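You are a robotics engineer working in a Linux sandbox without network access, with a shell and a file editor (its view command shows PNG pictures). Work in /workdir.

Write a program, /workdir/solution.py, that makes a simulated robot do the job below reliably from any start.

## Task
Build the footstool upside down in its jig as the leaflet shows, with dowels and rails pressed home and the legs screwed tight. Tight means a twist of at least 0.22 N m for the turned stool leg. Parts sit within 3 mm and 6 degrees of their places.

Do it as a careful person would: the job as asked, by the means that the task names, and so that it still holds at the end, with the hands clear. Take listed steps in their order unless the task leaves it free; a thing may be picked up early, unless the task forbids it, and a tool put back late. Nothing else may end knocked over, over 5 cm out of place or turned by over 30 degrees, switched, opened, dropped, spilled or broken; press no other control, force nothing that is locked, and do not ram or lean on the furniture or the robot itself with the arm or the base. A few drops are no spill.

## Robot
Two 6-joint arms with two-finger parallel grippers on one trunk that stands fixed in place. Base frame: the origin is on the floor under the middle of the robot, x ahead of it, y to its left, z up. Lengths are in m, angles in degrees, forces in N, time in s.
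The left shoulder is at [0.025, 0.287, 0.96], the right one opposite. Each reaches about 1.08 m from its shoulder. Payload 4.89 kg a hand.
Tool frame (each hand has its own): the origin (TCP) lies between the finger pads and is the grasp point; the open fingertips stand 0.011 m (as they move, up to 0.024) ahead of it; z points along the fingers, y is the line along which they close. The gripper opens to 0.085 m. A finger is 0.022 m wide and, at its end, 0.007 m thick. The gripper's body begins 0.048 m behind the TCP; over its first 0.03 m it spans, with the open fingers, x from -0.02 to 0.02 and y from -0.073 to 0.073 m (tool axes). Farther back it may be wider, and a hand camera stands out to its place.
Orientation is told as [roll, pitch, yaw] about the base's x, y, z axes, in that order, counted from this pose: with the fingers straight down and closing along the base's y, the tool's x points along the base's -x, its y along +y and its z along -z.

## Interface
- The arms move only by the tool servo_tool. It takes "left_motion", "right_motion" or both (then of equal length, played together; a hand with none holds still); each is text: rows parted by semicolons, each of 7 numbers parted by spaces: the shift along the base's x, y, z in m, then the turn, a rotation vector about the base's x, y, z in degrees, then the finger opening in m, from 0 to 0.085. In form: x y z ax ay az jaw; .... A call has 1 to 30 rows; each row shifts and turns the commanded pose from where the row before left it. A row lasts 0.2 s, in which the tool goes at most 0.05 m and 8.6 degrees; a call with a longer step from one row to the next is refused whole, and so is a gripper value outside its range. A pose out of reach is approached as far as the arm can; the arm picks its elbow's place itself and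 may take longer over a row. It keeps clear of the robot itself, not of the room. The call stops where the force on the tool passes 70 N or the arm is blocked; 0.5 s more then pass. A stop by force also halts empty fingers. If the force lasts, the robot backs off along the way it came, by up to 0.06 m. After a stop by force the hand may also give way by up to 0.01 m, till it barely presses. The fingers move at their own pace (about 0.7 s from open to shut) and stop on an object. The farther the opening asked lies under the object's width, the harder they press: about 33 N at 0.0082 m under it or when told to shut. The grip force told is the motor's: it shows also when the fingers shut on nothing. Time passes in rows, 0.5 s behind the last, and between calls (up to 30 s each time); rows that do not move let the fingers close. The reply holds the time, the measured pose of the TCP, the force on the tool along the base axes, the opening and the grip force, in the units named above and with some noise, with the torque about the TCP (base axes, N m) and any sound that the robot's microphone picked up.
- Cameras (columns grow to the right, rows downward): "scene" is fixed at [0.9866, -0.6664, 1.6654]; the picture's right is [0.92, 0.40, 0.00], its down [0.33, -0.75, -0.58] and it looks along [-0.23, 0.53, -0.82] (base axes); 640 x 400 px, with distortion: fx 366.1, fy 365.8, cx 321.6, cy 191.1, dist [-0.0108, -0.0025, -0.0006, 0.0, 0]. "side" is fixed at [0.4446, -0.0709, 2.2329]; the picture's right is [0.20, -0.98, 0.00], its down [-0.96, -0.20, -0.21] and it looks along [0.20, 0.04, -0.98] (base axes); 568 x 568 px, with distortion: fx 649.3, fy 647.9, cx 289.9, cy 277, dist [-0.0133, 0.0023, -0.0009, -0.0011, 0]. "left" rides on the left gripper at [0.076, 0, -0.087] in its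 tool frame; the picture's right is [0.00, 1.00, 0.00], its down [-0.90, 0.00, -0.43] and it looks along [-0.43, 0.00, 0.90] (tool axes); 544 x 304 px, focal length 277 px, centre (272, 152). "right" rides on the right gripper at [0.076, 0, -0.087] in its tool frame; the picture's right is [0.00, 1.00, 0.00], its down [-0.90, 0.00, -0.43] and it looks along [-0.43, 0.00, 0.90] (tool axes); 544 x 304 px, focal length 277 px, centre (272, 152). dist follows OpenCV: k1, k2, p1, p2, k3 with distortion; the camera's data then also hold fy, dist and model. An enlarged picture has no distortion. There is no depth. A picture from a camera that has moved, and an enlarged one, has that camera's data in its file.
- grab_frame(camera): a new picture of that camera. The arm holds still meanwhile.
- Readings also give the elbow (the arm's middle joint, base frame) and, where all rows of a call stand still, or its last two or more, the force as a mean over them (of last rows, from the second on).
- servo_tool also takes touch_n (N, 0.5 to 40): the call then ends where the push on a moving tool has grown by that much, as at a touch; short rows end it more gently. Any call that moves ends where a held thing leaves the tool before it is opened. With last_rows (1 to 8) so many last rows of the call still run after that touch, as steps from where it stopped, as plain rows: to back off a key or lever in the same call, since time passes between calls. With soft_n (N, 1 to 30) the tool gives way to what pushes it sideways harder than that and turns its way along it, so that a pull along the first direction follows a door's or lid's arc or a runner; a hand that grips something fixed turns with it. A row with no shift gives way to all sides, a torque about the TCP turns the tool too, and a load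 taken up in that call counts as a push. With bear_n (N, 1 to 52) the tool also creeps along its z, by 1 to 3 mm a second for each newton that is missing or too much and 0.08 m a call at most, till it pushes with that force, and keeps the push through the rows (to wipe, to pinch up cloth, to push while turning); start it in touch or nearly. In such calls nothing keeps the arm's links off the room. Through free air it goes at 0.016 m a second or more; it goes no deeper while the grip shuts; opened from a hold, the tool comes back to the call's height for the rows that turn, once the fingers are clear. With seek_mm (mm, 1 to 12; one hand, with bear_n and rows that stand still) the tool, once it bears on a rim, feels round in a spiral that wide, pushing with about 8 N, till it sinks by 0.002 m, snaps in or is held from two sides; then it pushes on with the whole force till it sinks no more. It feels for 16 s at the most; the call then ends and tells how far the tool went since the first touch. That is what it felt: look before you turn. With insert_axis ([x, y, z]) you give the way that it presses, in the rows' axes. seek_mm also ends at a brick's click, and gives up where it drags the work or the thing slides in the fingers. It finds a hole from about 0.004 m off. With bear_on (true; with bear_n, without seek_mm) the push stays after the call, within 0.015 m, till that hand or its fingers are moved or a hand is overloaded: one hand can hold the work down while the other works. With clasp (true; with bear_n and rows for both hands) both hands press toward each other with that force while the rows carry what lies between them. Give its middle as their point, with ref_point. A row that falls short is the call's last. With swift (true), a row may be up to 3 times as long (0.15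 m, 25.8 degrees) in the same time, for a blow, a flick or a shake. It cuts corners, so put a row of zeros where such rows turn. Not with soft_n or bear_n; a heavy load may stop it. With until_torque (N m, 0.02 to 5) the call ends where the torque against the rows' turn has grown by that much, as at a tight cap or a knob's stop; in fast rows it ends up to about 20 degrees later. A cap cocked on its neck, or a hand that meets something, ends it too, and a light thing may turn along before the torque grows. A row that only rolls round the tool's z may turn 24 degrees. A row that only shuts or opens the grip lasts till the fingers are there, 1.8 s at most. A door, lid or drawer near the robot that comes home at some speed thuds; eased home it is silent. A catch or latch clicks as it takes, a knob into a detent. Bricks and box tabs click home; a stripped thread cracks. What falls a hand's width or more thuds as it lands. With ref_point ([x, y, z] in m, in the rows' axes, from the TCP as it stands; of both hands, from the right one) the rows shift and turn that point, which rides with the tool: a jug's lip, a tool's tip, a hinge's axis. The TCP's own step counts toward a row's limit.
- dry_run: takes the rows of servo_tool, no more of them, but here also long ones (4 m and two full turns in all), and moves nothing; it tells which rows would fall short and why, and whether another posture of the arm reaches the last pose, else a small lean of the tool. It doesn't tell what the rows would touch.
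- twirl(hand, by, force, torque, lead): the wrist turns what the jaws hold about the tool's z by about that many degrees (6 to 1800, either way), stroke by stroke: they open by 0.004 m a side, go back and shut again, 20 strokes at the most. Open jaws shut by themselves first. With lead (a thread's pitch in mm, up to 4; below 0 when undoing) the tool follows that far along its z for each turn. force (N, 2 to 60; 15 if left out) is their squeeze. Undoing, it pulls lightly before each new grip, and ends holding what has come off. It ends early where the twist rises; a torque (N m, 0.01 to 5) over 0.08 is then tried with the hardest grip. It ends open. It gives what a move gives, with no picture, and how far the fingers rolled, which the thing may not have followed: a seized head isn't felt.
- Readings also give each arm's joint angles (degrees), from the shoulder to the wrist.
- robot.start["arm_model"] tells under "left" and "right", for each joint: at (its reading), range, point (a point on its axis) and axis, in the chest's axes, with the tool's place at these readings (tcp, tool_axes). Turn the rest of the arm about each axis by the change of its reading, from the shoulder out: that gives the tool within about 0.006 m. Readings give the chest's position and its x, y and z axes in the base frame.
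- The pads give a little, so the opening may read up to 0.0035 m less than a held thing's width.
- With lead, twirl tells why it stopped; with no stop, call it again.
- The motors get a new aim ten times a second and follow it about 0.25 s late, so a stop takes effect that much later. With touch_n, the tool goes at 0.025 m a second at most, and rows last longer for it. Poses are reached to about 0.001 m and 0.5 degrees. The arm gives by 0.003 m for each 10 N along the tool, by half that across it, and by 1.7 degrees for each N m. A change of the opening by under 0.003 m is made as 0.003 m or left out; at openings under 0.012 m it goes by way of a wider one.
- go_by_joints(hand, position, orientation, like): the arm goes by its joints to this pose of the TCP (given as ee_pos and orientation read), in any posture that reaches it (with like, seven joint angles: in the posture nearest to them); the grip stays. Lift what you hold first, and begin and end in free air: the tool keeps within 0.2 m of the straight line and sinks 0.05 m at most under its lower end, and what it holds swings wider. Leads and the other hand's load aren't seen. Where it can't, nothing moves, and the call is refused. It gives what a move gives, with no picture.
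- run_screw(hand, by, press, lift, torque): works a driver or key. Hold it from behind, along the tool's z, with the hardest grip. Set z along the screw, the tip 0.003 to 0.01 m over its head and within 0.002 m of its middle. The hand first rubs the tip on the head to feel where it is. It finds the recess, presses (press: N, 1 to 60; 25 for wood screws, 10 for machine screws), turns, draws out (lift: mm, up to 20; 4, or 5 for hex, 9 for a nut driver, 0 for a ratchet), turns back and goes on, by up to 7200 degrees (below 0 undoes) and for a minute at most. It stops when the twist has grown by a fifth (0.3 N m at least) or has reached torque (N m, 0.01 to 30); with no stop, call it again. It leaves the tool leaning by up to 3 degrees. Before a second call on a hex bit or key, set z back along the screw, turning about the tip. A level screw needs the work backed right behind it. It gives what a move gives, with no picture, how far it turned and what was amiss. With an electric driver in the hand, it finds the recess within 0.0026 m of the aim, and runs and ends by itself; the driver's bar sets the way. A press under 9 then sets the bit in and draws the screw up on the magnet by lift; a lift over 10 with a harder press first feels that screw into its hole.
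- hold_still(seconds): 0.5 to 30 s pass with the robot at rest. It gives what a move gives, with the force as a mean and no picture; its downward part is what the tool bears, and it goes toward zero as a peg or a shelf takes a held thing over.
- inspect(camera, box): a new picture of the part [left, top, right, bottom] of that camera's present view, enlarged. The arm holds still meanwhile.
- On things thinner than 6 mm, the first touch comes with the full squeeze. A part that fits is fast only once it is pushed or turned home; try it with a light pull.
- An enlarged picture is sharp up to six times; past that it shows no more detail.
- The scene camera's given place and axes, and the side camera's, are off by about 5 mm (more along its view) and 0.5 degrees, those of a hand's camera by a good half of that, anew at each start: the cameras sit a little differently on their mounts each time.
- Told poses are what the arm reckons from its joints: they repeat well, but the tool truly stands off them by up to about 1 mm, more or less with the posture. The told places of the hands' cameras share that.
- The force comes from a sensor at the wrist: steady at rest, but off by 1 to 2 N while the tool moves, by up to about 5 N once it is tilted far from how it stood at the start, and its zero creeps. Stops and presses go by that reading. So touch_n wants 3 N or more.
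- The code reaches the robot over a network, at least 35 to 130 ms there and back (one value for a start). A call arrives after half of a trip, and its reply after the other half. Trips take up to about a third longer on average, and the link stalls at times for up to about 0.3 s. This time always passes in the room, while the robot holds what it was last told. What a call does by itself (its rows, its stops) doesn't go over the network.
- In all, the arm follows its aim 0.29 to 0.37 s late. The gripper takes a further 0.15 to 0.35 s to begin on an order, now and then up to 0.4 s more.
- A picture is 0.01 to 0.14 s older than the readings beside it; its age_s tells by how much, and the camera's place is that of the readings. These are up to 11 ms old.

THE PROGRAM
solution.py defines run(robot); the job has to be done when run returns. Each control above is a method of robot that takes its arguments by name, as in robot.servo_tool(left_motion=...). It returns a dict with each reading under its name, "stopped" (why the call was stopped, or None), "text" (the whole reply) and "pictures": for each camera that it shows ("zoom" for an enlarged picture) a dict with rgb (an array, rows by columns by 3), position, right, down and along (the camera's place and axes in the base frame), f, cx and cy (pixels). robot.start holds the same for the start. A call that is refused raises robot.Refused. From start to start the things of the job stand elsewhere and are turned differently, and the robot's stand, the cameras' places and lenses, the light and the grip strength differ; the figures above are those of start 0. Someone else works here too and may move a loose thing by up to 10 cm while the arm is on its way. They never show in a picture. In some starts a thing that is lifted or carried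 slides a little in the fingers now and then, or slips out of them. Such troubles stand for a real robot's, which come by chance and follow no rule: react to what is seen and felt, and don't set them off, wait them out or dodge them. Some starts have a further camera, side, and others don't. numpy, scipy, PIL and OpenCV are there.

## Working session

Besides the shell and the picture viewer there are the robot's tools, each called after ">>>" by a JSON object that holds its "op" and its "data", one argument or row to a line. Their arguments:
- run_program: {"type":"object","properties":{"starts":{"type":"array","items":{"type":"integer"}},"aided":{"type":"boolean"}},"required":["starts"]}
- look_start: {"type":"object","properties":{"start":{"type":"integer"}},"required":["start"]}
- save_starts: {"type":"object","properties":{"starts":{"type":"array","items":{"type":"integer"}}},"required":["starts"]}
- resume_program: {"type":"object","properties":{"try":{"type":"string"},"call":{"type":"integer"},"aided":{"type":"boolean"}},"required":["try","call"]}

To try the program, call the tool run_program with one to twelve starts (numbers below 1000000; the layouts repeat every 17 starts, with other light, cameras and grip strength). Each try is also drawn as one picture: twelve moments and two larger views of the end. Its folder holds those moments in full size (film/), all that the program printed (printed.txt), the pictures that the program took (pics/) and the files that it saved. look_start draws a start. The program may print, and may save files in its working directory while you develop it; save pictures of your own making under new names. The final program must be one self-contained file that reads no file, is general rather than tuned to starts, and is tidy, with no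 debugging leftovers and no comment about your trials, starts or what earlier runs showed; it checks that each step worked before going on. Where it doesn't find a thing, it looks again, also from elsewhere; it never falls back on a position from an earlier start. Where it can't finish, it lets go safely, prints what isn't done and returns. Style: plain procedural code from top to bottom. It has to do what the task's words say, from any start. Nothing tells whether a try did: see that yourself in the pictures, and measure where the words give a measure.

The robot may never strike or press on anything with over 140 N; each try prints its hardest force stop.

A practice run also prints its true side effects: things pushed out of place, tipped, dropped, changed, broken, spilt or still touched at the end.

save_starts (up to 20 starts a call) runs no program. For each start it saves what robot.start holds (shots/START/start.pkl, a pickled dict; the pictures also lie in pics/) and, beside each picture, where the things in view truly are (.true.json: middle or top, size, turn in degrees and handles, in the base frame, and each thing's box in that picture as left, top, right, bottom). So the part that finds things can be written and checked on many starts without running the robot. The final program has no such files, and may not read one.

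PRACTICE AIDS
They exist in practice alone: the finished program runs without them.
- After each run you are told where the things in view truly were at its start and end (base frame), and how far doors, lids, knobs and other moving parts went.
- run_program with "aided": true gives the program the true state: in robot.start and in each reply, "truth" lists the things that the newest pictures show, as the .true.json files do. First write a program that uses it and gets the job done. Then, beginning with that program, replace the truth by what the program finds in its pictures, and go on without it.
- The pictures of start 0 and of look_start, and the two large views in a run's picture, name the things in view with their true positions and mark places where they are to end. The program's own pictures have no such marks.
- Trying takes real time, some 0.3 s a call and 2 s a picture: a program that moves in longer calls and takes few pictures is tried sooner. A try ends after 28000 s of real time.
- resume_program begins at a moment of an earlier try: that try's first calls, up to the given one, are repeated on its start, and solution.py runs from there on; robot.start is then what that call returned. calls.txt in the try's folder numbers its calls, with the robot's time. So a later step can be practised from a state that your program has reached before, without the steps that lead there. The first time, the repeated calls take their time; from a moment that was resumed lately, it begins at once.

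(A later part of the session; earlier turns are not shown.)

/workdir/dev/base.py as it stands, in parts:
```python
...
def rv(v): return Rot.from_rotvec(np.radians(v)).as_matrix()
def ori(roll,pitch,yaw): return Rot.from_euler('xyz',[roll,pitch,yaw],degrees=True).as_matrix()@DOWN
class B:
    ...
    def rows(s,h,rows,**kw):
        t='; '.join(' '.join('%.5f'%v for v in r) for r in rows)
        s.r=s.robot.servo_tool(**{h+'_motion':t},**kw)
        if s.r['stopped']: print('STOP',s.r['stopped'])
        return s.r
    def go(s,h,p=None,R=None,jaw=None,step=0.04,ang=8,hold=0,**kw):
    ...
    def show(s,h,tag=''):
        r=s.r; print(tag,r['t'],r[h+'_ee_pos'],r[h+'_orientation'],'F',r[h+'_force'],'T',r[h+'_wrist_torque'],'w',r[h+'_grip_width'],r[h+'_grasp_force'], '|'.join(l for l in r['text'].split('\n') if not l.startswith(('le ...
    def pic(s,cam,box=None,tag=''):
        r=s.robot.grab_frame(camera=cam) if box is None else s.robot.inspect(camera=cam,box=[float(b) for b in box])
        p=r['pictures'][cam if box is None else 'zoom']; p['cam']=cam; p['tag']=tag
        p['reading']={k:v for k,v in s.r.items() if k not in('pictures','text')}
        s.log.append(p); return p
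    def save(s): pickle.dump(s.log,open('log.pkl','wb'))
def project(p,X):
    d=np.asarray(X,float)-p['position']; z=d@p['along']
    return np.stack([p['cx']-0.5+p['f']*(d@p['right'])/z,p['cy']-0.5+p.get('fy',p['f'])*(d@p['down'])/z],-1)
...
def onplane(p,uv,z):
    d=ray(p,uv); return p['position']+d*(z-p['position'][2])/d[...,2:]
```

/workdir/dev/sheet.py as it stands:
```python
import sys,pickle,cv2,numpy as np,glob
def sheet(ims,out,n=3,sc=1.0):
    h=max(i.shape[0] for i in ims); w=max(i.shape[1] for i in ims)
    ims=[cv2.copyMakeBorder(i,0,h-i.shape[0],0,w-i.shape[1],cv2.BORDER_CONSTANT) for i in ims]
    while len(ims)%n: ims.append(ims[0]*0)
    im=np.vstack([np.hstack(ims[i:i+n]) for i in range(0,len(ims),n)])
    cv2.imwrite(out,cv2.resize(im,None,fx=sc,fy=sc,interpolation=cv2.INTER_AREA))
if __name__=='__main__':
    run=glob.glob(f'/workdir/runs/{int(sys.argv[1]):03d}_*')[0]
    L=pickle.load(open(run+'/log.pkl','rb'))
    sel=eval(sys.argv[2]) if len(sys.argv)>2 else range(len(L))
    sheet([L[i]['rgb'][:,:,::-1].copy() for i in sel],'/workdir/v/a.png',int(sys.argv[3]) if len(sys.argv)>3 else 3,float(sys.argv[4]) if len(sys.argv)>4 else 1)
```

```bash
cd /workdir; cat dev/base.py > solution.py; cat >> solution.py <<'EOF'
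def frame(z,x):
    z=np.array(z,float); z/=np.linalg.norm(z); x=np.array(x,float); x-=z*(x@z); x/=np.linalg.norm(x); return np.stack([x,np.cross(z,x),z],1)
def run(robot):
    b=B(robot); h='right'
    R=ori(0,0,0)
    def fine(p,R=R,h='right'):
        b.go(h,p,R,hold=1); b.go(h,p,R,hold=1)
    # calibrate left
    b.go('right',[0.5,-0.5,1.05])
    for yaw,pitch in ((0,0),(-70,0),(60,0),(0,-20)):
        b.go('left',[0.78+pitch*0.003,0.0,1.0],ori(0,pitch,yaw),hold=1); b.pic('left',tag='cal'); b.pic('left',[136,90,408,242],tag='cal')
    # left looks sideways at the right gripper
    RL=frame([0.3,-1,0.1],[0,0,1]); PL=np.array([0.55,0.1,1.1])
    b.go('left',PL,RL,jaw=0.085); b.show('left','look'); print(b.r['left_joint angles'])
    G=np.array([0.65,-0.17,1.0])
    for yaw,jaw in ((17,0.085),(107,0.085),(107,0.04),(107,0.015),(107,0.0)):
        b.go(h,G,ori(0,0,yaw),jaw=jaw,hold=5); b.pic('left',tag='grip'); b.pic('left',[136,20,408,230],tag='grip')
    b.go('left',[0.45,0.35,1.1])
    # leg
    src=[0.634,-0.308]
    b.go(h,[*src,1.0],R,jaw=0.06); fine([*src,0.93]); b.pic(h,tag='leg'); fine([*src,0.882]); b.go(h,jaw=0,hold=4); b.show(h,'leg held'); b.pic(h,tag='leg');b.pic(h,[172,130,372,262],tag='leg')
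    b.go(h,[*src,1.12]); b.go(h,[0.64,-0.12,1.14],ori(0,0,17)); b.go('left',PL,RL,hold=2); b.pic('left',tag='legside'); b.pic('left',[172,20,372,230],tag='legside')
    b.go(h,[0.66,-0.22,1.1],frame([-0.3,1,-0.2],[-1,0,0]),hold=2); b.show(h,'show'); b.pic('left',tag='legbot'); b.pic('left',[172,60,372,200],tag='legbot')
    b.go(h,[*src,1.12],R); b.go(h,[*src,0.89]); b.go(h,[*src,0.875],touch_n=4); b.show(h,'set'); b.go(h,jaw=0.06,hold=3); b.go(h,[*src,1.05])
    # rail: left picks, right looks
    b.go('left',[0.6,0.3,1.05],ori(0,0,0))
    RR=ori(0,0,-5); b.go('left',[0.767,0.22,0.9],RR,jaw=0.04); fine([0.767,0.22,0.779],RR,'left'); b.pic('left',tag='rail'); b.go('left',jaw=0,hold=4); b.show('left','rail held'); b.pic('left',tag='rail')
    b.go('left',[0.767,0.22,0.95]); b.go('left',[0.6,0.1,1.05],frame([0.3,-1,0.0],[-1,0,0]),hold=2); b.show('left','rail shown')
    b.go(h,[0.66,-0.12,1.05],frame([-0.3,1,0.1],[0,0,1]),jaw=0.085,hold=2); b.pic(h,tag='railbot'); b.pic(h,[136,60,408,230],tag='railbot')
    b.go(h,[0.6,-0.3,1.05],R)
    b.go('left',[0.767,0.22,0.95],RR); b.go('left',[0.767,0.22,0.7795]); b.go('left',jaw=0.04,hold=3); b.go('left',[0.767,0.22,0.95]); b.go('left',[0.45,0.5,1.05])
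    # block
    RB=ori(0,0,3); b.go(h,[0.819,-0.302,0.98],RB,jaw=0.06); b.go(h,[0.819,-0.302,0.85]); b.pic(h,[172,50,372,200],tag='block'); fine([0.819,-0.302,0.783],RB); b.pic(h,[172,150,372,262],tag='block')
    b.go(h,jaw=0,hold=4); b.show(h,'block held'); b.pic(h,tag='block'); b.pic(h,[172,130,372,262],tag='block')
    b.go(h,[0.819,-0.302,0.87]); b.pic(h,[172,130,372,262],tag='block')
    b.save()
EOF
```

```text
(no output)
```

>>> {"op": "run_program", "data": {
  "starts": [0],
  "aided": true
}}

```text
start 0: the program ran to its end; ended at 115 s after 81 calls; force stops 0; side effects: footstool block4 is still touched; picture: runs/006_start0/film.png
truly, at the start (base frame, m): bored corner block middle [0.696, -0.213, 0.756], turned -109.0 degrees; bored corner block middle [0.826, -0.496, 0.756], turned 15.0 degrees; bored corner block middle [0.825, -0.207, 0.756], turned -57.0 degrees; bored corner block middle [0.819, -0.302, 0.756], turned 3.0 degrees; fluted dowel middle [0.674, -0.41, 0.755], turned 54.0 degrees; fluted dowel middle [0.647, -0.135, 0.755], turned -28.0 degrees; fluted dowel middle [0.981, -0.067, 0.755], turned 131.0 degrees; fluted dowel middle [0.643, -0.181, 0.755], turned -101.0 degrees; fluted dowel middle [0.858, -0.346, 0.755], turned 30.0 degrees; fluted dowel middle [0.967, -0.474, 0.755], turned -118.0 degrees; fluted dowel middle [0.735, -0.293, 0.755], turned -112.0 degrees; fluted dowel middle [0.687, -0.494, 0.755], turned -7.0 degrees; long stool rail middle [0.83, 0.389, 0.757], turned -174.0 degrees; long stool rail middle [0.808, 0.328, 0.757], turned -1.0 degrees; short stool rail middle [0.767, 0.22, 0.757], turned -95.0 degrees; short stool rail middle [0.848, 0.275, 0.757], turned -95.0 degrees
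truly, at the end (base frame, m): bored corner block middle [0.696, -0.213, 0.756], turned -109.0 degrees; bored corner block middle [0.826, -0.496, 0.756], turned 15.0 degrees; bored corner block middle [0.825, -0.207, 0.756], turned -57.0 degrees; bored corner block middle [0.818, -0.301, 0.842], turned 3.0 degrees; fluted dowel middle [0.674, -0.41, 0.755], turned 54.0 degrees; fluted dowel middle [0.647, -0.135, 0.755], turned -28.0 degrees; fluted dowel middle [0.981, -0.067, 0.755], turned 131.0 degrees; fluted dowel middle [0.858, -0.346, 0.755], turned 30.0 degrees; fluted dowel middle [0.967, -0.474, 0.755], turned -118.0 degrees; fluted dowel middle [0.735, -0.293, 0.755], turned -112.0 degrees; fluted dowel middle [0.687, -0.494, 0.755], turned -7.0 degrees; long stool rail middle [0.83, 0.389, 0.757], turned -174.0 degrees; long stool rail middle [0.808, 0.328, 0.757], turned -1.0 degrees; short stool rail middle [0.769, 0.22, 0.757], turned -95.0 degrees; short stool rail middle [0.848, 0.275, 0.757], turned -95.0 degrees; turned stool leg middle [0.99, -0.423, 0.815], turned -99.0 degrees
look 19.1 [0.5602, 0.0944, 1.0934] [-90.0, 84.6, 13.1] F [0.4, -3.1, 0.4] T [0.12, 0.02, 0.05] w 0.085 0.1 
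[-5.8, 31.4, 0.0, 115.7, 237.1, 7.4, 174.6]
leg held 47.0 [0.6344, -0.3075, 0.8817] [0.2, 0.0, 0.0] F [0.0, 0.5, 0.1] T [-0.04, -0.01, 0.02] w 0.0293 33.2 
show 58.0 [0.661, -0.2196, 1.1004] [79.0, 3.1, 16.1] F [0.5, 2.6, -0.5] T [-0.07, -0.04, 0.17] w 0.0293 33.4 
STOP stopped in row 1 (right hand): the force on the tool changed by as much as was asked; the commanded pose now lies on the row's line, as far along as the tool got
set 64.3 [0.6342, -0.3076, 0.8819] [0.2, 0.1, -0.2] F [0.2, 0.6, 0.6] T [-0.11, 0.03, 0.01] w 0.0293 32.6 stopped in row 1 (right hand): the force on the tool changed by as much as was asked; the commanded pose now lies on the row's line, as far along as the tool got
rail held 79.2 [0.767, 0.2211, 0.7797] [-0.1, 0.1, -4.7] F [-1.2, 0.7, 2.2] T [-0.03, 0.12, 0.01] w 0.0199 32.6 
rail shown 84.7 [0.6004, 0.0998, 1.0498] [-90.0, -0.3, 16.7] F [0.2, -3.1, -0.2] T [0.16, 0.04, 0.1] w 0.0199 32.4 
block held 112.9 [0.8193, -0.3026, 0.7837] [0.0, 0.0, 3.4] F [-0.4, 0.4, 0.1] T [-0.06, -0.04, 0.03] w 0.0347 33.2
```

```bash
cd /workdir; python3 dev/sheet.py 6 "[8,9,11,13,17,19,20,21,22,23,24,26,27,28,29,31,32,33]" 3 0.95
```

```text
(no output)
```

View /workdir/v/a.png

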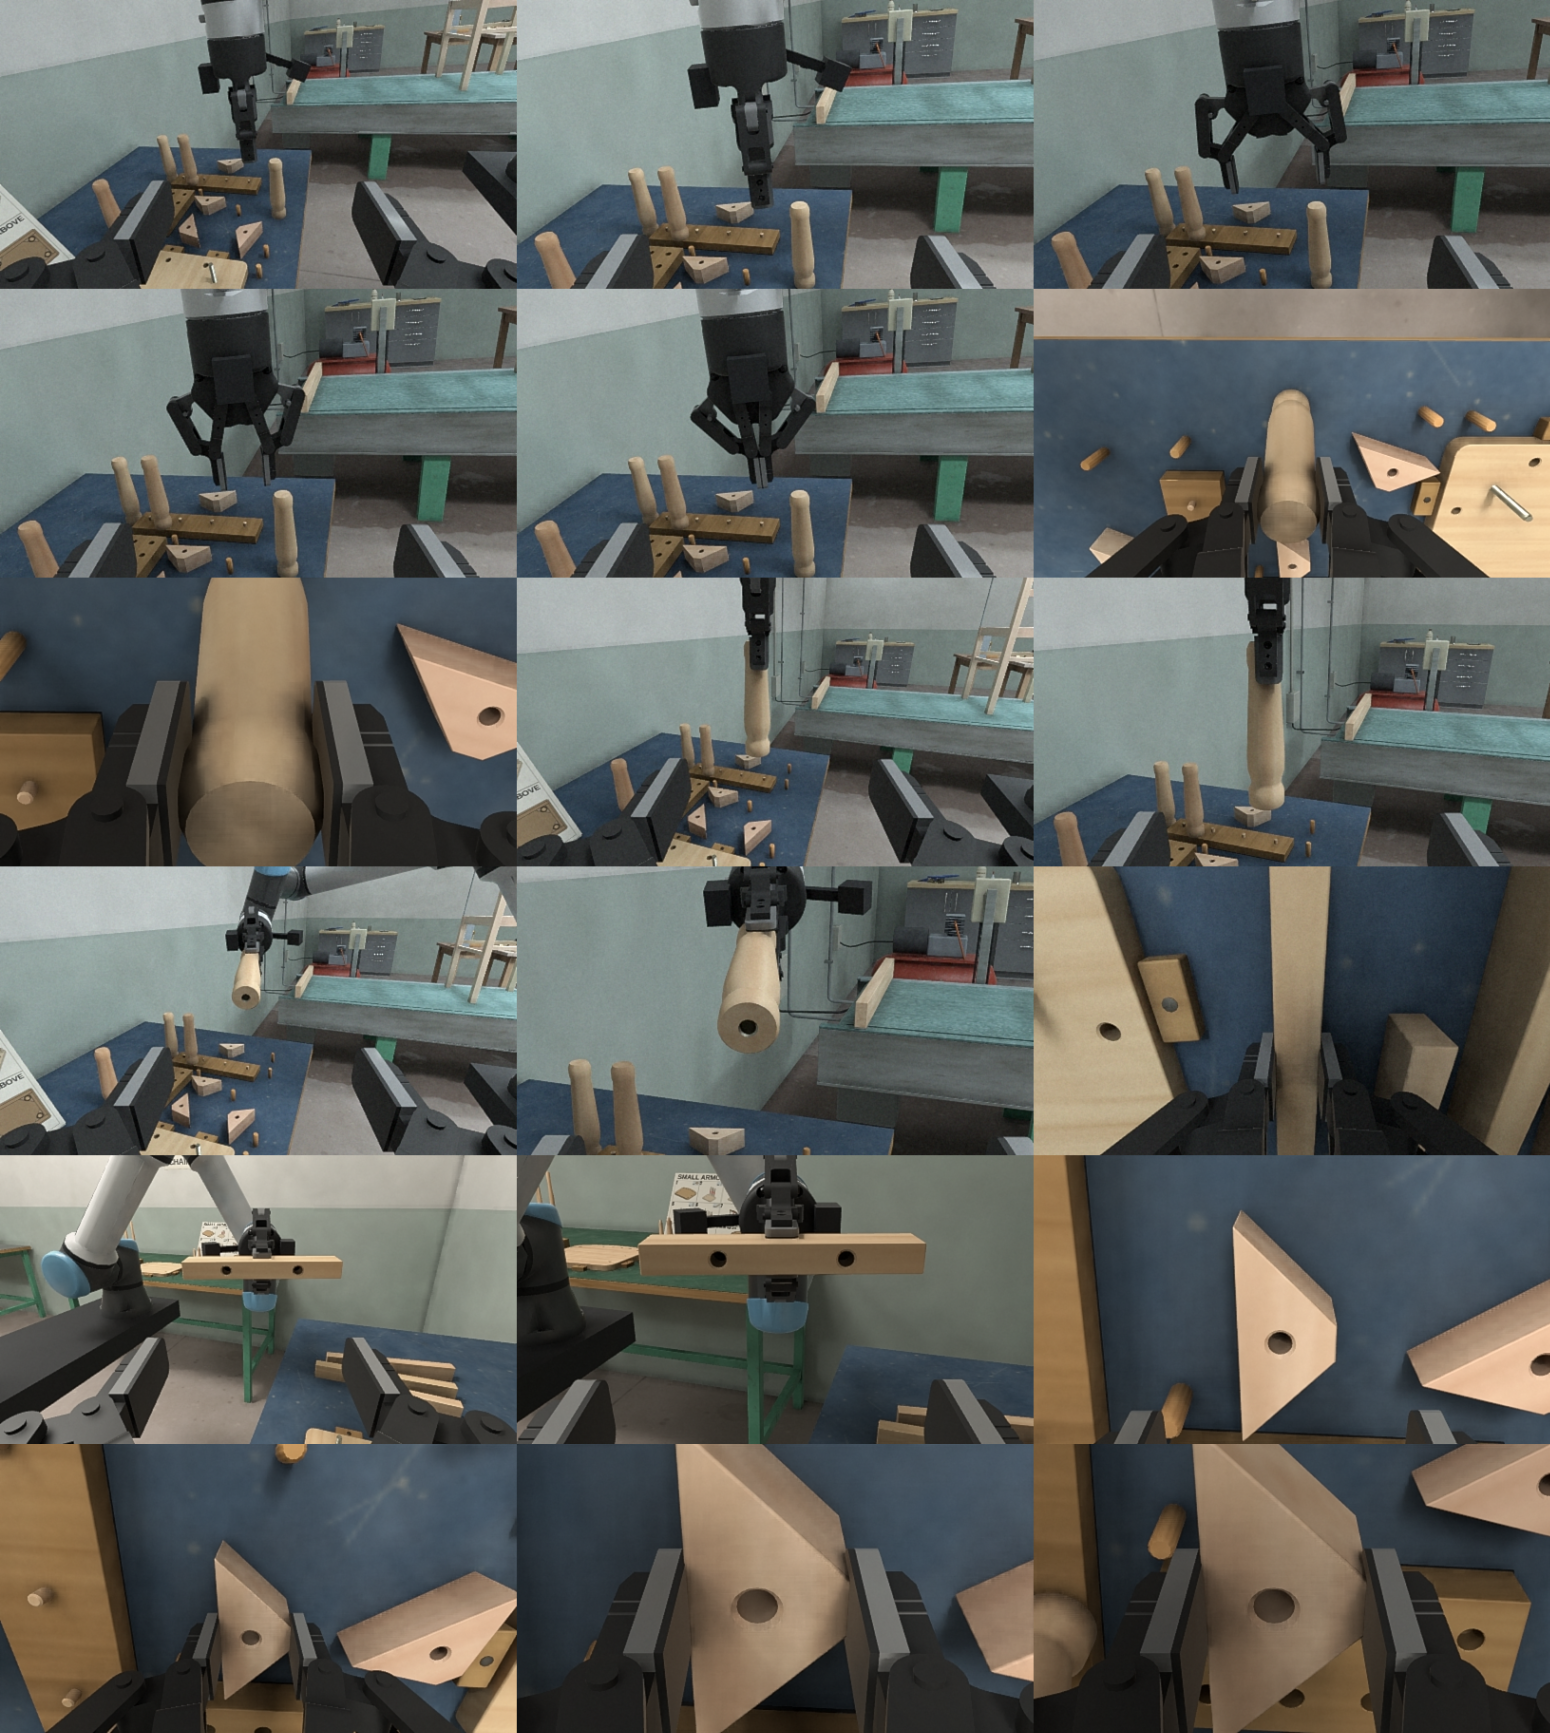

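```bash
cd /workdir; cat > dev/m3.py <<'EOF'
import sys; sys.path.insert(0,'dev')
from base import *
import cv2
from scipy.optimize import least_squares
L=pickle.load(open('runs/006_start0/log.pkl','rb'))
Z=0.756
def holes(p):
    g=p['rgb'][:,:,0].astype(np.float32); out=[]
    k=int(0.02*p['f']/0.25)|1
    bg=cv2.morphologyEx(cv2.GaussianBlur(g,(0,0),0.7),cv2.MORPH_CLOSE,cv2.getStructuringElement(cv2.MORPH_ELLIPSE,(k,k)))
    m=((g<0.68*bg)&(bg>130)).astype(np.uint8)
    cs,_=cv2.findContours(m,cv2.RETR_EXTERNAL,cv2.CHAIN_APPROX_NONE)
    for c in cs:
        if len(c)<12: continue
        X=onplane(p,c[:,0].astype(float),Z); c0=X.mean(0); r=np.linalg.norm(X-c0,axis=1)
        if not(0.0038<r.mean()<0.007 and r.std()<0.0006): continue
        for it in range(2):
            a=np.linspace(0,2*np.pi,48,endpoint=False); rr=np.linspace(0.002,0.009,57)
            P=c0+np.stack([np.cos(a)[:,None]*rr,np.sin(a)[:,None]*rr,0*a[:,None]*rr],-1)
            uv=project(p,P).astype(np.float32); s=cv2.remap(g,uv[...,0],uv[...,1],cv2.INTER_LINEAR)
            d=cv2.GaussianBlur(np.gradient(s,axis=1),(7,1),1.5); j=d.argmax(1)
            E=P[np.arange(48),j]
            f=least_squares(lambda x:np.linalg.norm(E[:,:2]-x[:2],axis=1)-x[2],[*c0[:2],0.005],loss='soft_l1',f_scale=0.0002)
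            c0=np.array([*f.x[:2],Z])
        out.append(c0)
    return out
H=np.array([[a*x,b*y,0] for x,y in((.1,.07),(.04,.13)) for a in(-1,1) for b in (-1,1)])+[0.791,-0.001,Z]
obs=[]
for i in range(8):
    for c in holes(L[i]):
        d=np.linalg.norm(H-c,axis=1)
        if d.min()<0.015: obs.append((i,project(L[i],c),d.argmin()))
def corr(p,x):
    A=np.stack([p['right'],p['down'],p['along']],1)
    q=dict(p); q['position']=p['position']+A@x[:3]; B_=A@Rot.from_rotvec(x[3:6]).as_matrix()
    q['right'],q['down'],q['along']=B_.T; return q
def res(x):
    HH=(H-H.mean(0))@rv([0,0,x[8]]).T+H.mean(0)+[x[6],x[7],0]
    return np.concatenate([(project(corr(L[i],x),HH[k])-uv)/L[i]['f']*300 for i,uv,k in obs])
f=least_squares(res,np.zeros(9)); print(len(obs),f.x[:3]*1000,np.degrees(f.x[3:6]),f.x[6:],f.fun.std())
xr=pickle.load(open('dev/cal3.pkl','rb'))
L=[corr(p,f.x if p['cam']=='left' else xr) for p in L]
def plane(p,o,ex,ey,u0,u1,v0,v1,res=0.0004,gam=0.6):
    u,v=np.meshgrid(np.arange(u0,u1,res),np.arange(v0,v1,res))
    P=np.array(o)+u[...,None]*np.array(ex)+v[...,None]*np.array(ey)
    uv=project(p,P).astype(np.float32)
    im=cv2.remap(p['rgb'][:,:,::-1],uv[...,0],uv[...,1],cv2.INTER_CUBIC); im=(255*(im/255.)**gam).astype(np.uint8)
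    for a in np.arange(-0.3,0.3,0.01):
        for b in np.arange(-0.3,0.3,0.01):
            big=round(a*100)%5==0 and round(b*100)%5==0
            cv2.circle(im,(int(round((a-u0)/res)),int(round((b-v0)/res))),(4 if abs(a)+abs(b)<1e-6 else 2) if big else 1,(0,0,255) if big else (0,255,0),-1)
    return im
def tool(p,h='right'): return np.array(p['reading'][h+'_ee_pos']),ori(*p['reading'][h+'_orientation'])
if __name__=='__main__':
    from sheet import sheet
    ims=[]
    o,R=tool(L[9]); ims.append(plane(L[9],o,R[:,0],R[:,2],-0.08,0.12,-0.17,0.04))
    for i in (11,13,17):
        o,R=tool(L[i]); ims.append(plane(L[i],o,R[:,1],R[:,2],-0.085,0.085,-0.17,0.04))
    o,R=tool(L[24]); ims.append(plane(L[24],o-0.087*R[:,2],R[:,0],R[:,1],-0.08,0.12,-0.08,0.08))
    o,R=tool(L[22]); ims.append(plane(L[22],o,R[:,0],R[:,2],-0.04,0.04,-0.03,0.16))
    sheet(ims,'v/a.png',3)
    p=L[22]; u,v=np.meshgrid(np.arange(-0.03,0.03,0.0001),np.arange(-0.012,0.146,0.002))
    P=o+u[...,None]*R[:,0]+v[...,None]*R[:,2]; uv=project(p,P).astype(np.float32)
    im=cv2.remap(p['rgb'],uv[...,0],uv[...,1],cv2.INTER_CUBIC).astype(float); s=im[...,0]-im[...,2]
    for k in range(len(v)):
        d=cv2.GaussianBlur(np.gradient(s[k])[None],(0,0),3)[0]; a,b=u[0,d.argmax()],u[0,d.argmin()]
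        print('%.0f:%.1f/%.1f'%((0.1419-v[k,0])*1000,(b-a)*500,(a+b)*500),end=' ')
EOF
python3 dev/m3.py
```

```text
40 [-3.05574354  2.04365449 -1.11199319] [ 0.10003659  0.15828914 -0.4239386 ] [-0.00072017 -0.00066233  0.21487925] 0.25436677702514215
154:-10.2/7.2 152:18.1/3.1 150:2.5/-13.8 148:2.9/-14.3 146:3.3/-14.7 144:3.8/-14.7 142:3.4/-14.7 140:3.4/-14.8 138:3.5/-14.5 136:2.8/-15.2 134:3.1/-14.9 132:3.2/-14.4 130:2.8/-14.1 128:2.8/-14.1 126:2.5/-14.5 124:2.4/-14.5 122:3.2/-14.6 120:3.3/-14.2 118:13.9/-3.4 116:14.3/-3.6 114:14.1/-3.4 112:14.0/-3.1 110:14.6/-3.2 108:14.3/-3.4 106:14.8/-3.5 104:14.8/-3.4 102:15.0/-3.4 100:15.0/-3.3 98:15.0/-3.4 96:15.3/-3.5 94:15.5/-3.3 92:15.5/-3.4 90:15.6/-3.4 88:15.5/-3.3 86:15.7/-3.3 84:15.8/-3.2 82:15.8/-3.2 80:15.9/-3.3 78:15.9/-3.4 76:16.0/-3.3 74:16.4/-3.4 72:16.5/-3.4 70:16.3/-3.1 68:16.6/-3.5 66:16.9/-3.5 64:16.9/-3.3 62:16.7/-3.2 60:17.0/-3.1 58:17.1/-3.3 56:17.4/-3.1 54:17.3/-3.2 52:17.4/-3.4 50:17.3/-3.4 48:17.3/-3.1 46:17.2/-3.0 44:17.2/-3.1 42:17.0/-3.5 40:17.0/-3.4 38:16.9/-3.4 36:16.4/-3.2 34:16.0/-3.6 32:15.2/-3.6 30:15.0/-3.7 28:14.5/-3.4 26:14.0/-3.2 24:14.7/-3.0 22:15.9/-3.2 20:16.4/-2.9 18:17.4/-3.0 16:17.0/-3.2 14:17.0/-3.2 12:17.2/-3.1 10:17.2/-3.0 8:16.9/-3.3 6:16.9/-2.8 4:16.8/-3.4 2:16.1/-3.6 -0:14.6/-3.9 -2:12.3/-3.4 
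```

View /workdir/v/a.png

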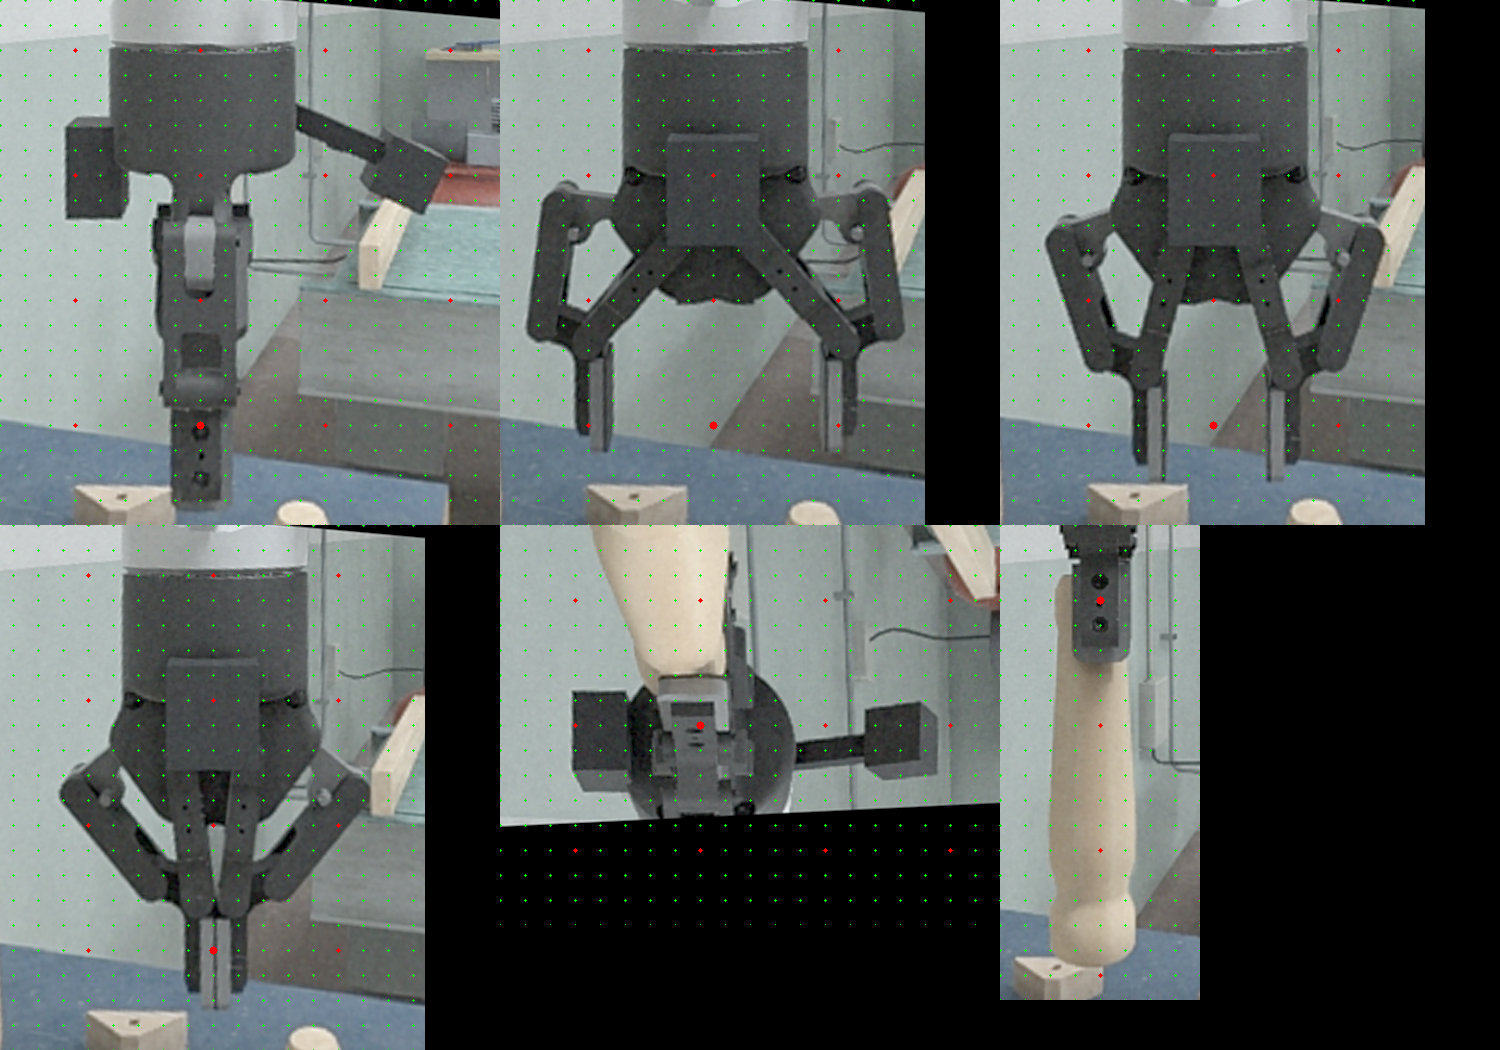

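```bash
cd /workdir
cat dev/base.py > solution.py; cat >> solution.py <<'EOF'
def truth(robot,name,cam='right'):
    r=robot.grab_frame(camera=cam); T=r['truth']['things'] if isinstance(r['truth'],dict) else r['truth']
    print([(t['name'][-5:],t['centre'],t['yaw'],t['tilt'],t['foot_top_z']) for t in T if any(n in t['name'] for n in name) and abs(t['centre'][1])<0.14 and 0.66<t['centre'][0]<0.92])
def run(robot):
    b=B(robot); h='right'
    R=ori(0,0,0)
    def fine(p,R=R,h='right'):
        b.go(h,np.array(p)+[0,0,0.004],R,hold=1); b.go(h,p,R,hold=1)
    b.go('left',[0.45,0.5,1.05])
    RB=ori(0,0,3); b.go(h,[0.819,-0.302,0.98],RB,jaw=0.06); fine([0.819,-0.302,0.783],RB)
    b.go(h,jaw=0,hold=4); b.show(h,'block held'); b.go(h,[0.819,-0.302,0.95])
    RB=ori(0,0,-45); S=np.array([0.721,-0.1008]); t=S+0.003*np.array([-.707,-.707])
    b.go(h,[*t,0.95],RB); fine([*t,0.848],RB); b.pic(h,[172,130,372,262])
    b.go(h,[*t,0.815],touch_n=5,step=0.004); b.show(h,'block down'); b.pic(h,[172,130,372,262])
    b.go(h,jaw=0.06,hold=3); b.pic(h,[172,130,372,262]); truth(robot,['block']); b.go(h,[*t,1.0])
    src=[0.6373,-0.308]
    b.go(h,[*src,1.0],R,jaw=0.06); fine([*src,0.876]); b.go(h,jaw=0,hold=4); b.show(h,'leg held')
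    b.go(h,[*src,1.0]); b.go(h,[*S,1.0]); fine([*S,0.942]); b.pic(h,[172,60,372,262]); b.show(h,'over')
    b.go(h,[*S,0.92],touch_n=5,step=0.002); b.show(h,'touch'); truth(robot,['block','leg'])
    b.rows(h,[[0]*7]*3,bear_n=8,seek_mm=3); b.show(h,'seek'); truth(robot,['block','leg'])
    for k in range(4):
        b.r=robot.twirl(hand=h,by=720,force=20,torque=0.35,lead=1.25); b.show(h,'twirl'); print(b.r['right_joint angles']); truth(robot,['block','leg']); b.pic(h,[172,60,372,262])
    b.save()
EOF
```

```text
(no output)
```

>>> {"op": "run_program", "data": {
  "starts": [0],
  "aided": true
}}

```text
start 0: the program ran to its end; ended at 63 s after 41 calls; force stops 0; side effects: footstool dowel2 on the floor; picture: runs/007_start0/film.png
truly, at the start (base frame, m): bored corner block middle [0.696, -0.213, 0.756], turned -109.0 degrees; bored corner block middle [0.826, -0.496, 0.756], turned 15.0 degrees; bored corner block middle [0.825, -0.207, 0.756], turned -57.0 degrees; bored corner block middle [0.819, -0.302, 0.756], turned 3.0 degrees; fluted dowel middle [0.674, -0.41, 0.755], turned 54.0 degrees; fluted dowel middle [0.647, -0.135, 0.755], turned -28.0 degrees; fluted dowel middle [0.981, -0.067, 0.755], turned 131.0 degrees; fluted dowel middle [0.643, -0.181, 0.755], turned -101.0 degrees; fluted dowel middle [0.858, -0.346, 0.755], turned 30.0 degrees; fluted dowel middle [0.967, -0.474, 0.755], turned -118.0 degrees; fluted dowel middle [0.735, -0.293, 0.755], turned -112.0 degrees; fluted dowel middle [0.687, -0.494, 0.755], turned -7.0 degrees; long stool rail middle [0.83, 0.389, 0.757], turned -174.0 degrees; long stool rail middle [0.808, 0.328, 0.757], turned -1.0 degrees; short stool rail middle [0.767, 0.22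, 0.757], turned -95.0 degrees; short stool rail middle [0.848, 0.275, 0.757], turned -95.0 degrees
truly, at the end (base frame, m): bored corner block middle [0.696, -0.213, 0.756], turned -109.0 degrees; bored corner block middle [0.826, -0.496, 0.756], turned 15.0 degrees; bored corner block middle [0.825, -0.207, 0.756], turned -57.0 degrees; bored corner block middle [0.628, -0.153, 0.755], turned -51.0 degrees; fluted dowel middle [0.674, -0.41, 0.755], turned 54.0 degrees; fluted dowel middle [0.375, -0.332, 0.005], turned 112.0 degrees; fluted dowel middle [0.981, -0.067, 0.755], turned 131.0 degrees; fluted dowel middle [0.643, -0.181, 0.755], turned -101.0 degrees; fluted dowel middle [0.858, -0.346, 0.755], turned 30.0 degrees; fluted dowel middle [0.967, -0.474, 0.755], turned -118.0 degrees; fluted dowel middle [0.735, -0.293, 0.755], turned -112.0 degrees; fluted dowel middle [0.687, -0.494, 0.755], turned -7.0 degrees; long stool rail middle [0.83, 0.389, 0.757], turned -174.0 degrees; long stool rail middle [0.808, 0.328, 0.757], turned -1.0 degrees; short stool rail middle [0.767, 0.22, 0.757], turned -95.0 degrees; short stool rail middle [0.848, 0.275, 0.757], turned -95.0 degrees
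block held 10.2 [0.8192, -0.3024, 0.7831] [0.0, -0.1, 2.9] F [0.4, 0.2, 0.1] T [-0.04, 0.05, 0.0] w 0.0347 32.5 
STOP stopped in row 3 (right hand): the force on the tool changed by as much as was asked; the commanded pose now lies on the row's line, as far along as the tool got
block down 18.0 [0.7188, -0.1034, 0.8449] [0.0, -0.2, -45.2] F [0.0, 0.6, 0.4] T [-0.07, 0.01, 0.02] w 0.0347 33.0 stopped in row 3 (right hand): the force on the tool changed by as much as was asked; the commanded pose now lies on the row's line, as far along as the tool got
[]
leg held 29.2 [0.6378, -0.3069, 0.8767] [0.2, 0.1, -0.1] F [0.1, 0.6, 0.0] T [-0.06, 0.02, 0.01] w 0.0293 33.2 
STOP stopped in row 4 (right hand): the held thing left the tool; the commanded pose is now the measured one
over 36.8 [0.7211, -0.1011, 0.9414] [-0.3, -0.1, -0.1] F [0.2, 0.3, 0.0] T [-0.02, 0.03, 0.03] w 0.0 23.8 
touch 39.8 [0.7214, -0.1011, 0.9211] [-0.2, -0.1, -0.1] F [0.2, 0.1, 0.2] T [0.0, 0.03, -0.01] w 0.0 24.5 
[]
seek 52.6 [0.7216, -0.1012, 0.8403] [-0.2, -0.1, -0.1] F [0.3, 0.4, -0.2] T [-0.03, 0.03, 0.01] w 0.0 24.0 
[]
twirl 55.0 [0.7217, -0.1012, 0.8403] [-0.2, -0.1, -0.1] F [0.3, 0.6, 0.4] T [-0.06, 0.03, 0.01] w 0.0 24.6 fingers rolled: 0.0|strokes: 0|stopped: the jaws are shut, and hold nothing
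[15.3, 41.6, 0.0, 78.3, 120.0, 90.3, 15.4]
[]
twirl 57.5 [0.7217, -0.1012, 0.8403] [-0.2, -0.1, -0.1] F [0.1, 0.5, 0.1] T [-0.04, 0.02, 0.0] w 0.0 24.0 fingers rolled: 0.0|strokes: 0|stopped: the jaws are shut, and hold nothing
[15.3, 41.6, 0.0, 78.3, 120.0, 90.3, 15.4]
[]
twirl 60.0 [0.7217, -0.1012, 0.8403] [-0.2, -0.1, -0.1] F [0.3, -0.1, 0.5] T [0.04, 0.04, 0.01] w 0.0 24.1 fingers rolled: 0.0|strokes: 0|stopped: the jaws are shut, and hold nothing
[15.3, 41.6, 0.0, 78.3, 120.0, 90.3, 15.4]
[]
twirl 62.5 [0.7217, -0.1012, 0.8403] [-0.2, -0.1, -0.1] F [0.3, 0.5, 0.2] T [-0.05, 0.04, 0.01] w 0.0 24.4 fingers rolled: 0.0|strokes: 0|stopped: the jaws are shut, and hold nothing
[15.3, 41.6, 0.0, 78.3, 120.0, 90.3, 15.4]
[]
```

```bash
cd /workdir; head -12 runs/007_start0/printed.txt | cut -c1-400;  python3 dev/sheet.py 7 "[0,1,2,3,4,7]" 3 0.8
```

```text
block held 10.2 [0.8192, -0.3024, 0.7831] [0.0, -0.1, 2.9] F [0.4, 0.2, 0.1] T [-0.04, 0.05, 0.0] w 0.0347 32.5 
STOP stopped in row 3 (right hand): the force on the tool changed by as much as was asked; the commanded pose now lies on the row's line, as far along as the tool got
block down 18.0 [0.7188, -0.1034, 0.8449] [0.0, -0.2, -45.2] F [0.0, 0.6, 0.4] T [-0.07, 0.01, 0.02] w 0.0347 33.0 stopped in row 3 (right hand): the force on the tool changed by as much as was asked; the commanded pose now lies on the row's line, as far along as the tool got
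[]
leg held 29.2 [0.6378, -0.3069, 0.8767] [0.2, 0.1, -0.1] F [0.1, 0.6, 0.0] T [-0.06, 0.02, 0.01] w 0.0293 33.2 
STOP stopped in row 4 (right hand): the held thing left the tool; the commanded pose is now the measured one
over 36.8 [0.7211, -0.1011, 0.9414] [-0.3, -0.1, -0.1] F [0.2, 0.3, 0.0] T [-0.02, 0.03, 0.03] w 0.0 23.8 
touch 39.8 [0.7214, -0.1011, 0.9211] [-0.2, -0.1, -0.1] F [0.2, 0.1, 0.2] T [0.0, 0.03, -0.01] w 0.0 24.5 
[]
seek 52.6 [0.7216, -0.1012, 0.8403] [-0.2, -0.1, -0.1] F [0.3, 0.4, -0.2] T [-0.03, 0.03, 0.01] w 0.0 24.0 
[]
twirl 55.0 [0.7217, -0.1012, 0.8403] [-0.2, -0.1, -0.1] F [0.3, 0.6, 0.4] T [-0.06, 0.03, 0.01] w 0.0 24.6 fingers rolled: 0.0|strokes: 0|stopped: the jaws are shut, and hold nothing
```

```bash
cd /workdir; python3 -c "
import cv2,numpy as np
a=cv2.imread('v/a.png'); f=cv2.imread('runs/007_start0/film.png')[600:]
a=cv2.resize(a,(1280,int(a.shape[0]*1280/a.shape[1]))); cv2.imwrite('v/a.png',np.vstack([a,f]))"
```

```text
(no output)
```

View /workdir/v/a.png

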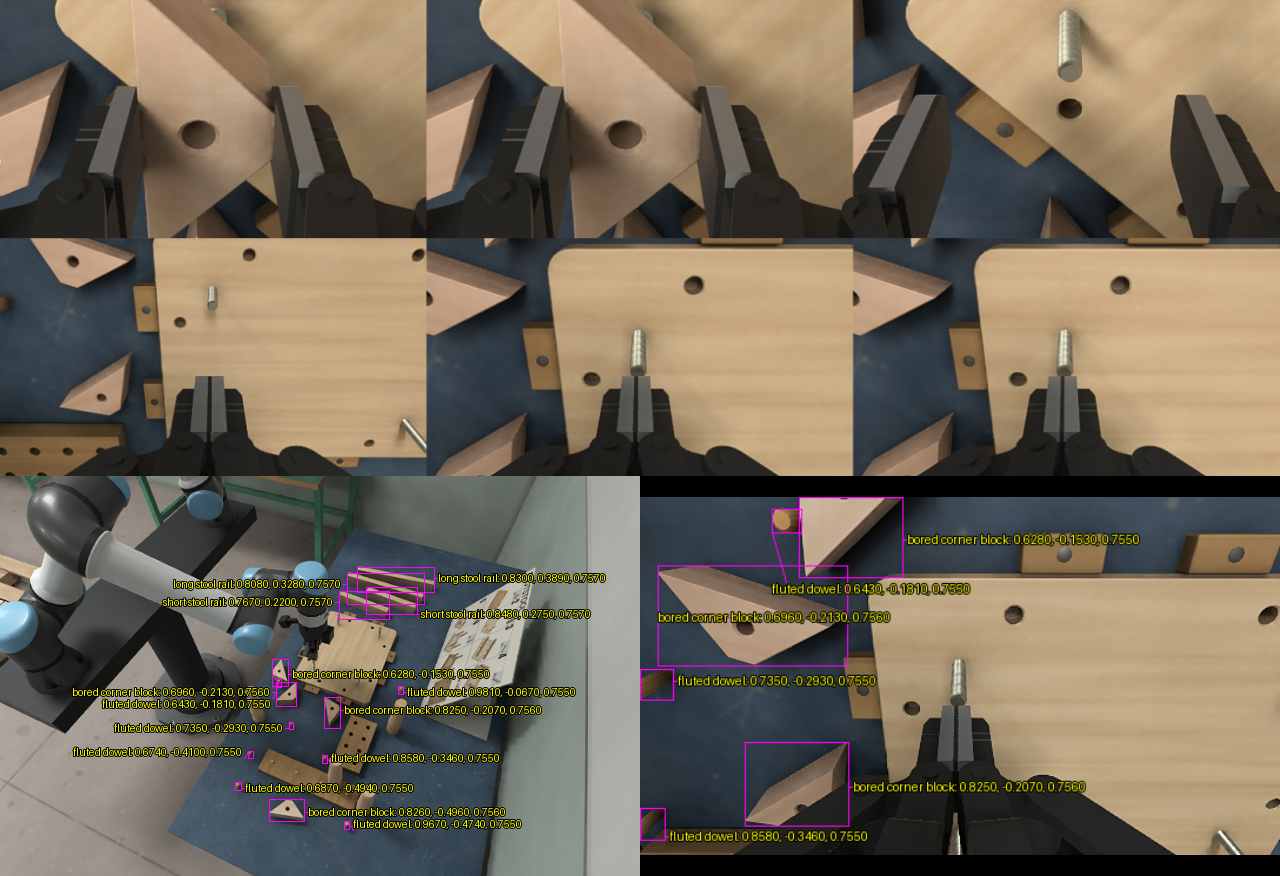

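```bash
cd /workdir; python3 - <<'EOF'
s=open('solution.py').read()
s=s.replace("RB=ori(0,0,-45)","RB=ori(0,0,135)").replace("0.003*np","0.0035*np")
s=s.replace("""    b.go(h,[*src,1.0],R,jaw=0.06); fine([*src,0.876]); b.go(h,jaw=0,hold=4); b.show(h,'leg held')
    b.go(h,[*src,1.0]);""","""    for k in range(3):
        b.go(h,[*src,1.0],R,jaw=0.06); fine([*src,0.876]); b.go(h,jaw=0,hold=4); b.show(h,'leg held')
        b.go(h,[*src,0.97],hold=2)
        if b.r['right_grip_width']>0.02 and not b.r['stopped']: break
        truth(robot,['leg']); b.go(h,jaw=0.06,hold=2)
    b.go(h,[*src,0.97]);""").replace("b.go(h,[*S,1.0])","b.go(h,[*S,0.97])")
open('solution.py','w').write(s)
EOF
```

```text
(no output)
```

>>> {"op": "run_program", "data": {
  "starts": [17],
  "aided": true
}}

```text
start 17: the program ran to its end; ended at 182 s after 42 calls; force stops 0; side effects: none; picture: runs/008_start17/film.png
truly, at the start (base frame, m): bored corner block middle [0.696, -0.213, 0.756], turned -109.0 degrees; bored corner block middle [0.826, -0.496, 0.756], turned 15.0 degrees; bored corner block middle [0.825, -0.207, 0.756], turned -57.0 degrees; bored corner block middle [0.819, -0.302, 0.756], turned 3.0 degrees; fluted dowel middle [0.674, -0.41, 0.755], turned 54.0 degrees; fluted dowel middle [0.647, -0.135, 0.755], turned -28.0 degrees; fluted dowel middle [0.981, -0.067, 0.755], turned 131.0 degrees; fluted dowel middle [0.643, -0.181, 0.755], turned -101.0 degrees; fluted dowel middle [0.858, -0.346, 0.755], turned 30.0 degrees; fluted dowel middle [0.967, -0.474, 0.755], turned -118.0 degrees; fluted dowel middle [0.735, -0.293, 0.755], turned -112.0 degrees; fluted dowel middle [0.687, -0.494, 0.755], turned -7.0 degrees; long stool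 rail middle [0.83, 0.389, 0.757], turned -174.0 degrees; long stool rail middle [0.808, 0.328, 0.757], turned -1.0 degrees; short stool rail middle [0.767, 0.22, 0.757], turned -95.0 degrees; short stool rail middle [0.848, 0.275, 0.757], turned -95.0 degrees
truly, at the end (base frame, m): bored corner block middle [0.696, -0.213, 0.756], turned -109.0 degrees; bored corner block middle [0.826, -0.496, 0.756], turned 15.0 degrees; bored corner block middle [0.825, -0.207, 0.756], turned -57.0 degrees; bored corner block middle [0.717, -0.103, 0.773], turned 135.0 degrees; fluted dowel middle [0.674, -0.41, 0.755], turned 54.0 degrees; fluted dowel middle [0.647, -0.135, 0.755], turned -28.0 degrees; fluted dowel middle [0.981, -0.067, 0.755], turned 131.0 degrees; fluted dowel middle [0.643, -0.181, 0.755], turned -101.0 degrees; fluted dowel middle [0.858, -0.346, 0.755], turned 30.0 degrees; fluted dowel middle [0.967, -0.474, 0.755], turned -118.0 degrees; fluted dowel middle [0.735, -0.293, 0.755], turned -112.0 degrees; fluted dowel middle [0.687, -0.494, 0.755], turned -7.0 degrees; long stool rail middle [0.83, 0.389, 0.757], turned -174.0 degrees; long stool rail middle [0.808, 0.328, 0.757], turned -1.0 degrees; short stool rail middle [0.767, 0.22, 0.757], turned -95.0 degrees; short stool rail middle [0.848, 0.275, 0.757], turned -95.0 degrees
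02] w 0.0347 28.7 
block down 21.7 [0.7189, -0.1027, 0.815] [0.1, 0.2, 135.3] F [-0.2, 0.1, 0.9] T [0.01, -0.02, 0.02] w 0.0347 28.6 
[('block', [0.717, -0.103, 0.774], 135.0, 0, [0.758, 0.789])]
leg held 34.8 [0.6373, -0.3073, 0.8763] [0.2, -0.1, -0.2] F [0.5, 0.2, 1.5] T [-0.02, 0.07, 0.01] w 0.0288 28.7 
over 41.5 [0.7211, -0.1012, 0.9414] [0.0, 0.4, 0.3] F [1.0, -0.2, -0.3] T [0.03, 0.15, 0.02] w 0.0288 28.8 
STOP stopped in row 6 (right hand): the force on the tool changed by as much as was asked; the commanded pose now lies on the row's line, as far along as the tool got
touch 43.2 [0.721, -0.1009, 0.9367] [0.0, 0.4, 0.3] F [-0.7, 0.2, 0.6] T [0.02, 0.02, 0.0] w 0.0288 28.9 stopped in row 6 (right hand): the force on the tool changed by as much as was asked; the commanded pose now lies on the row's line, as far along as the tool got
[('block', [0.717, -0.103, 0.774], 135.0, 0, [0.758, 0.789])]
STOP stopped in row 3 (right hand): it sank and bears again, or is held from two sides; the commanded pose is now the measured one
seek 49.4 [0.7181, -0.1013, 0.9299] [0.1, 0.1, -0.1] F [2.0, 1.9, 0.3] T [-0.14, 0.14, 0.0] w 0.0288 29.5 the right tool went since the first touch: [-0.0015, -0.0006, 0.0]|stopped in row 3 (right hand): it sank and bears again, or is held from two sides; the commanded pose is now the measured one
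[('block', [0.718, -0.104, 0.774], 136.0, 0, [0.758, 0.789])]
twirl 102.1 [0.7196, -0.1013, 0.928] [0.7, 0.0, 0.0] F [0.0, 0.4, 0.2] T [-0.06, 0.02, 0.01] w 0.0428 0.1 fingers rolled: 720.0|strokes: 6
[15.0, 36.1, 0.0, 73.8, 110.1, 89.3, 15.0]
[('block', [0.718, -0.104, 0.774], 136.0, 0, [0.758, 0.789])]
twirl 156.4 [0.7204, -0.1014, 0.9266] [0.5, -0.1, 0.2] F [0.6, 0.0, 1.3] T [-0.01, 0.08, 0.0] w 0.0437 0.1 fingers rolled: 720.0|strokes: 6
[15.1, 36.3, 0.0, 73.8, 110.3, 89.5, 14.9]
[('block', [0.718, -0.104, 0.773], 136.0, 0, [0.758, 0.789])]
twirl 169.3 [0.7205, -0.1012, 0.9268] [0.0, 0.2, -8.0] F [0.4, 0.0, 1.0] T [0.0, 0.06, 0.0] w 0.0437 0.2 fingers rolled: 8.0|strokes: 2|stopped: the twist at the wrist rose to the torque asked for
[15.2, 36.5, 0.0, 73.2, 109.5, 89.9, 23.2]
[('block', [0.718, -0.103, 0.773], 135.0, 0, [0.758, 0.789])]
twirl 181.6 [0.7205, -0.1012, 0.9271] [0.1, 0.3, -8.7] F [0.1, 0.0, 0.2] T [0.0, 0.02, -0.01] w 0.0428 0.0 fingers rolled: 0.0|strokes: 2|stopped: the twist at the wrist rose to the torque asked for
[15.2, 36.5, 0.0, 73.2, 109.5, 89.8, 23.9]
[('block', [0.717, -0.103, 0.773], 135.0, 0, [0.758, 0.789])]
```

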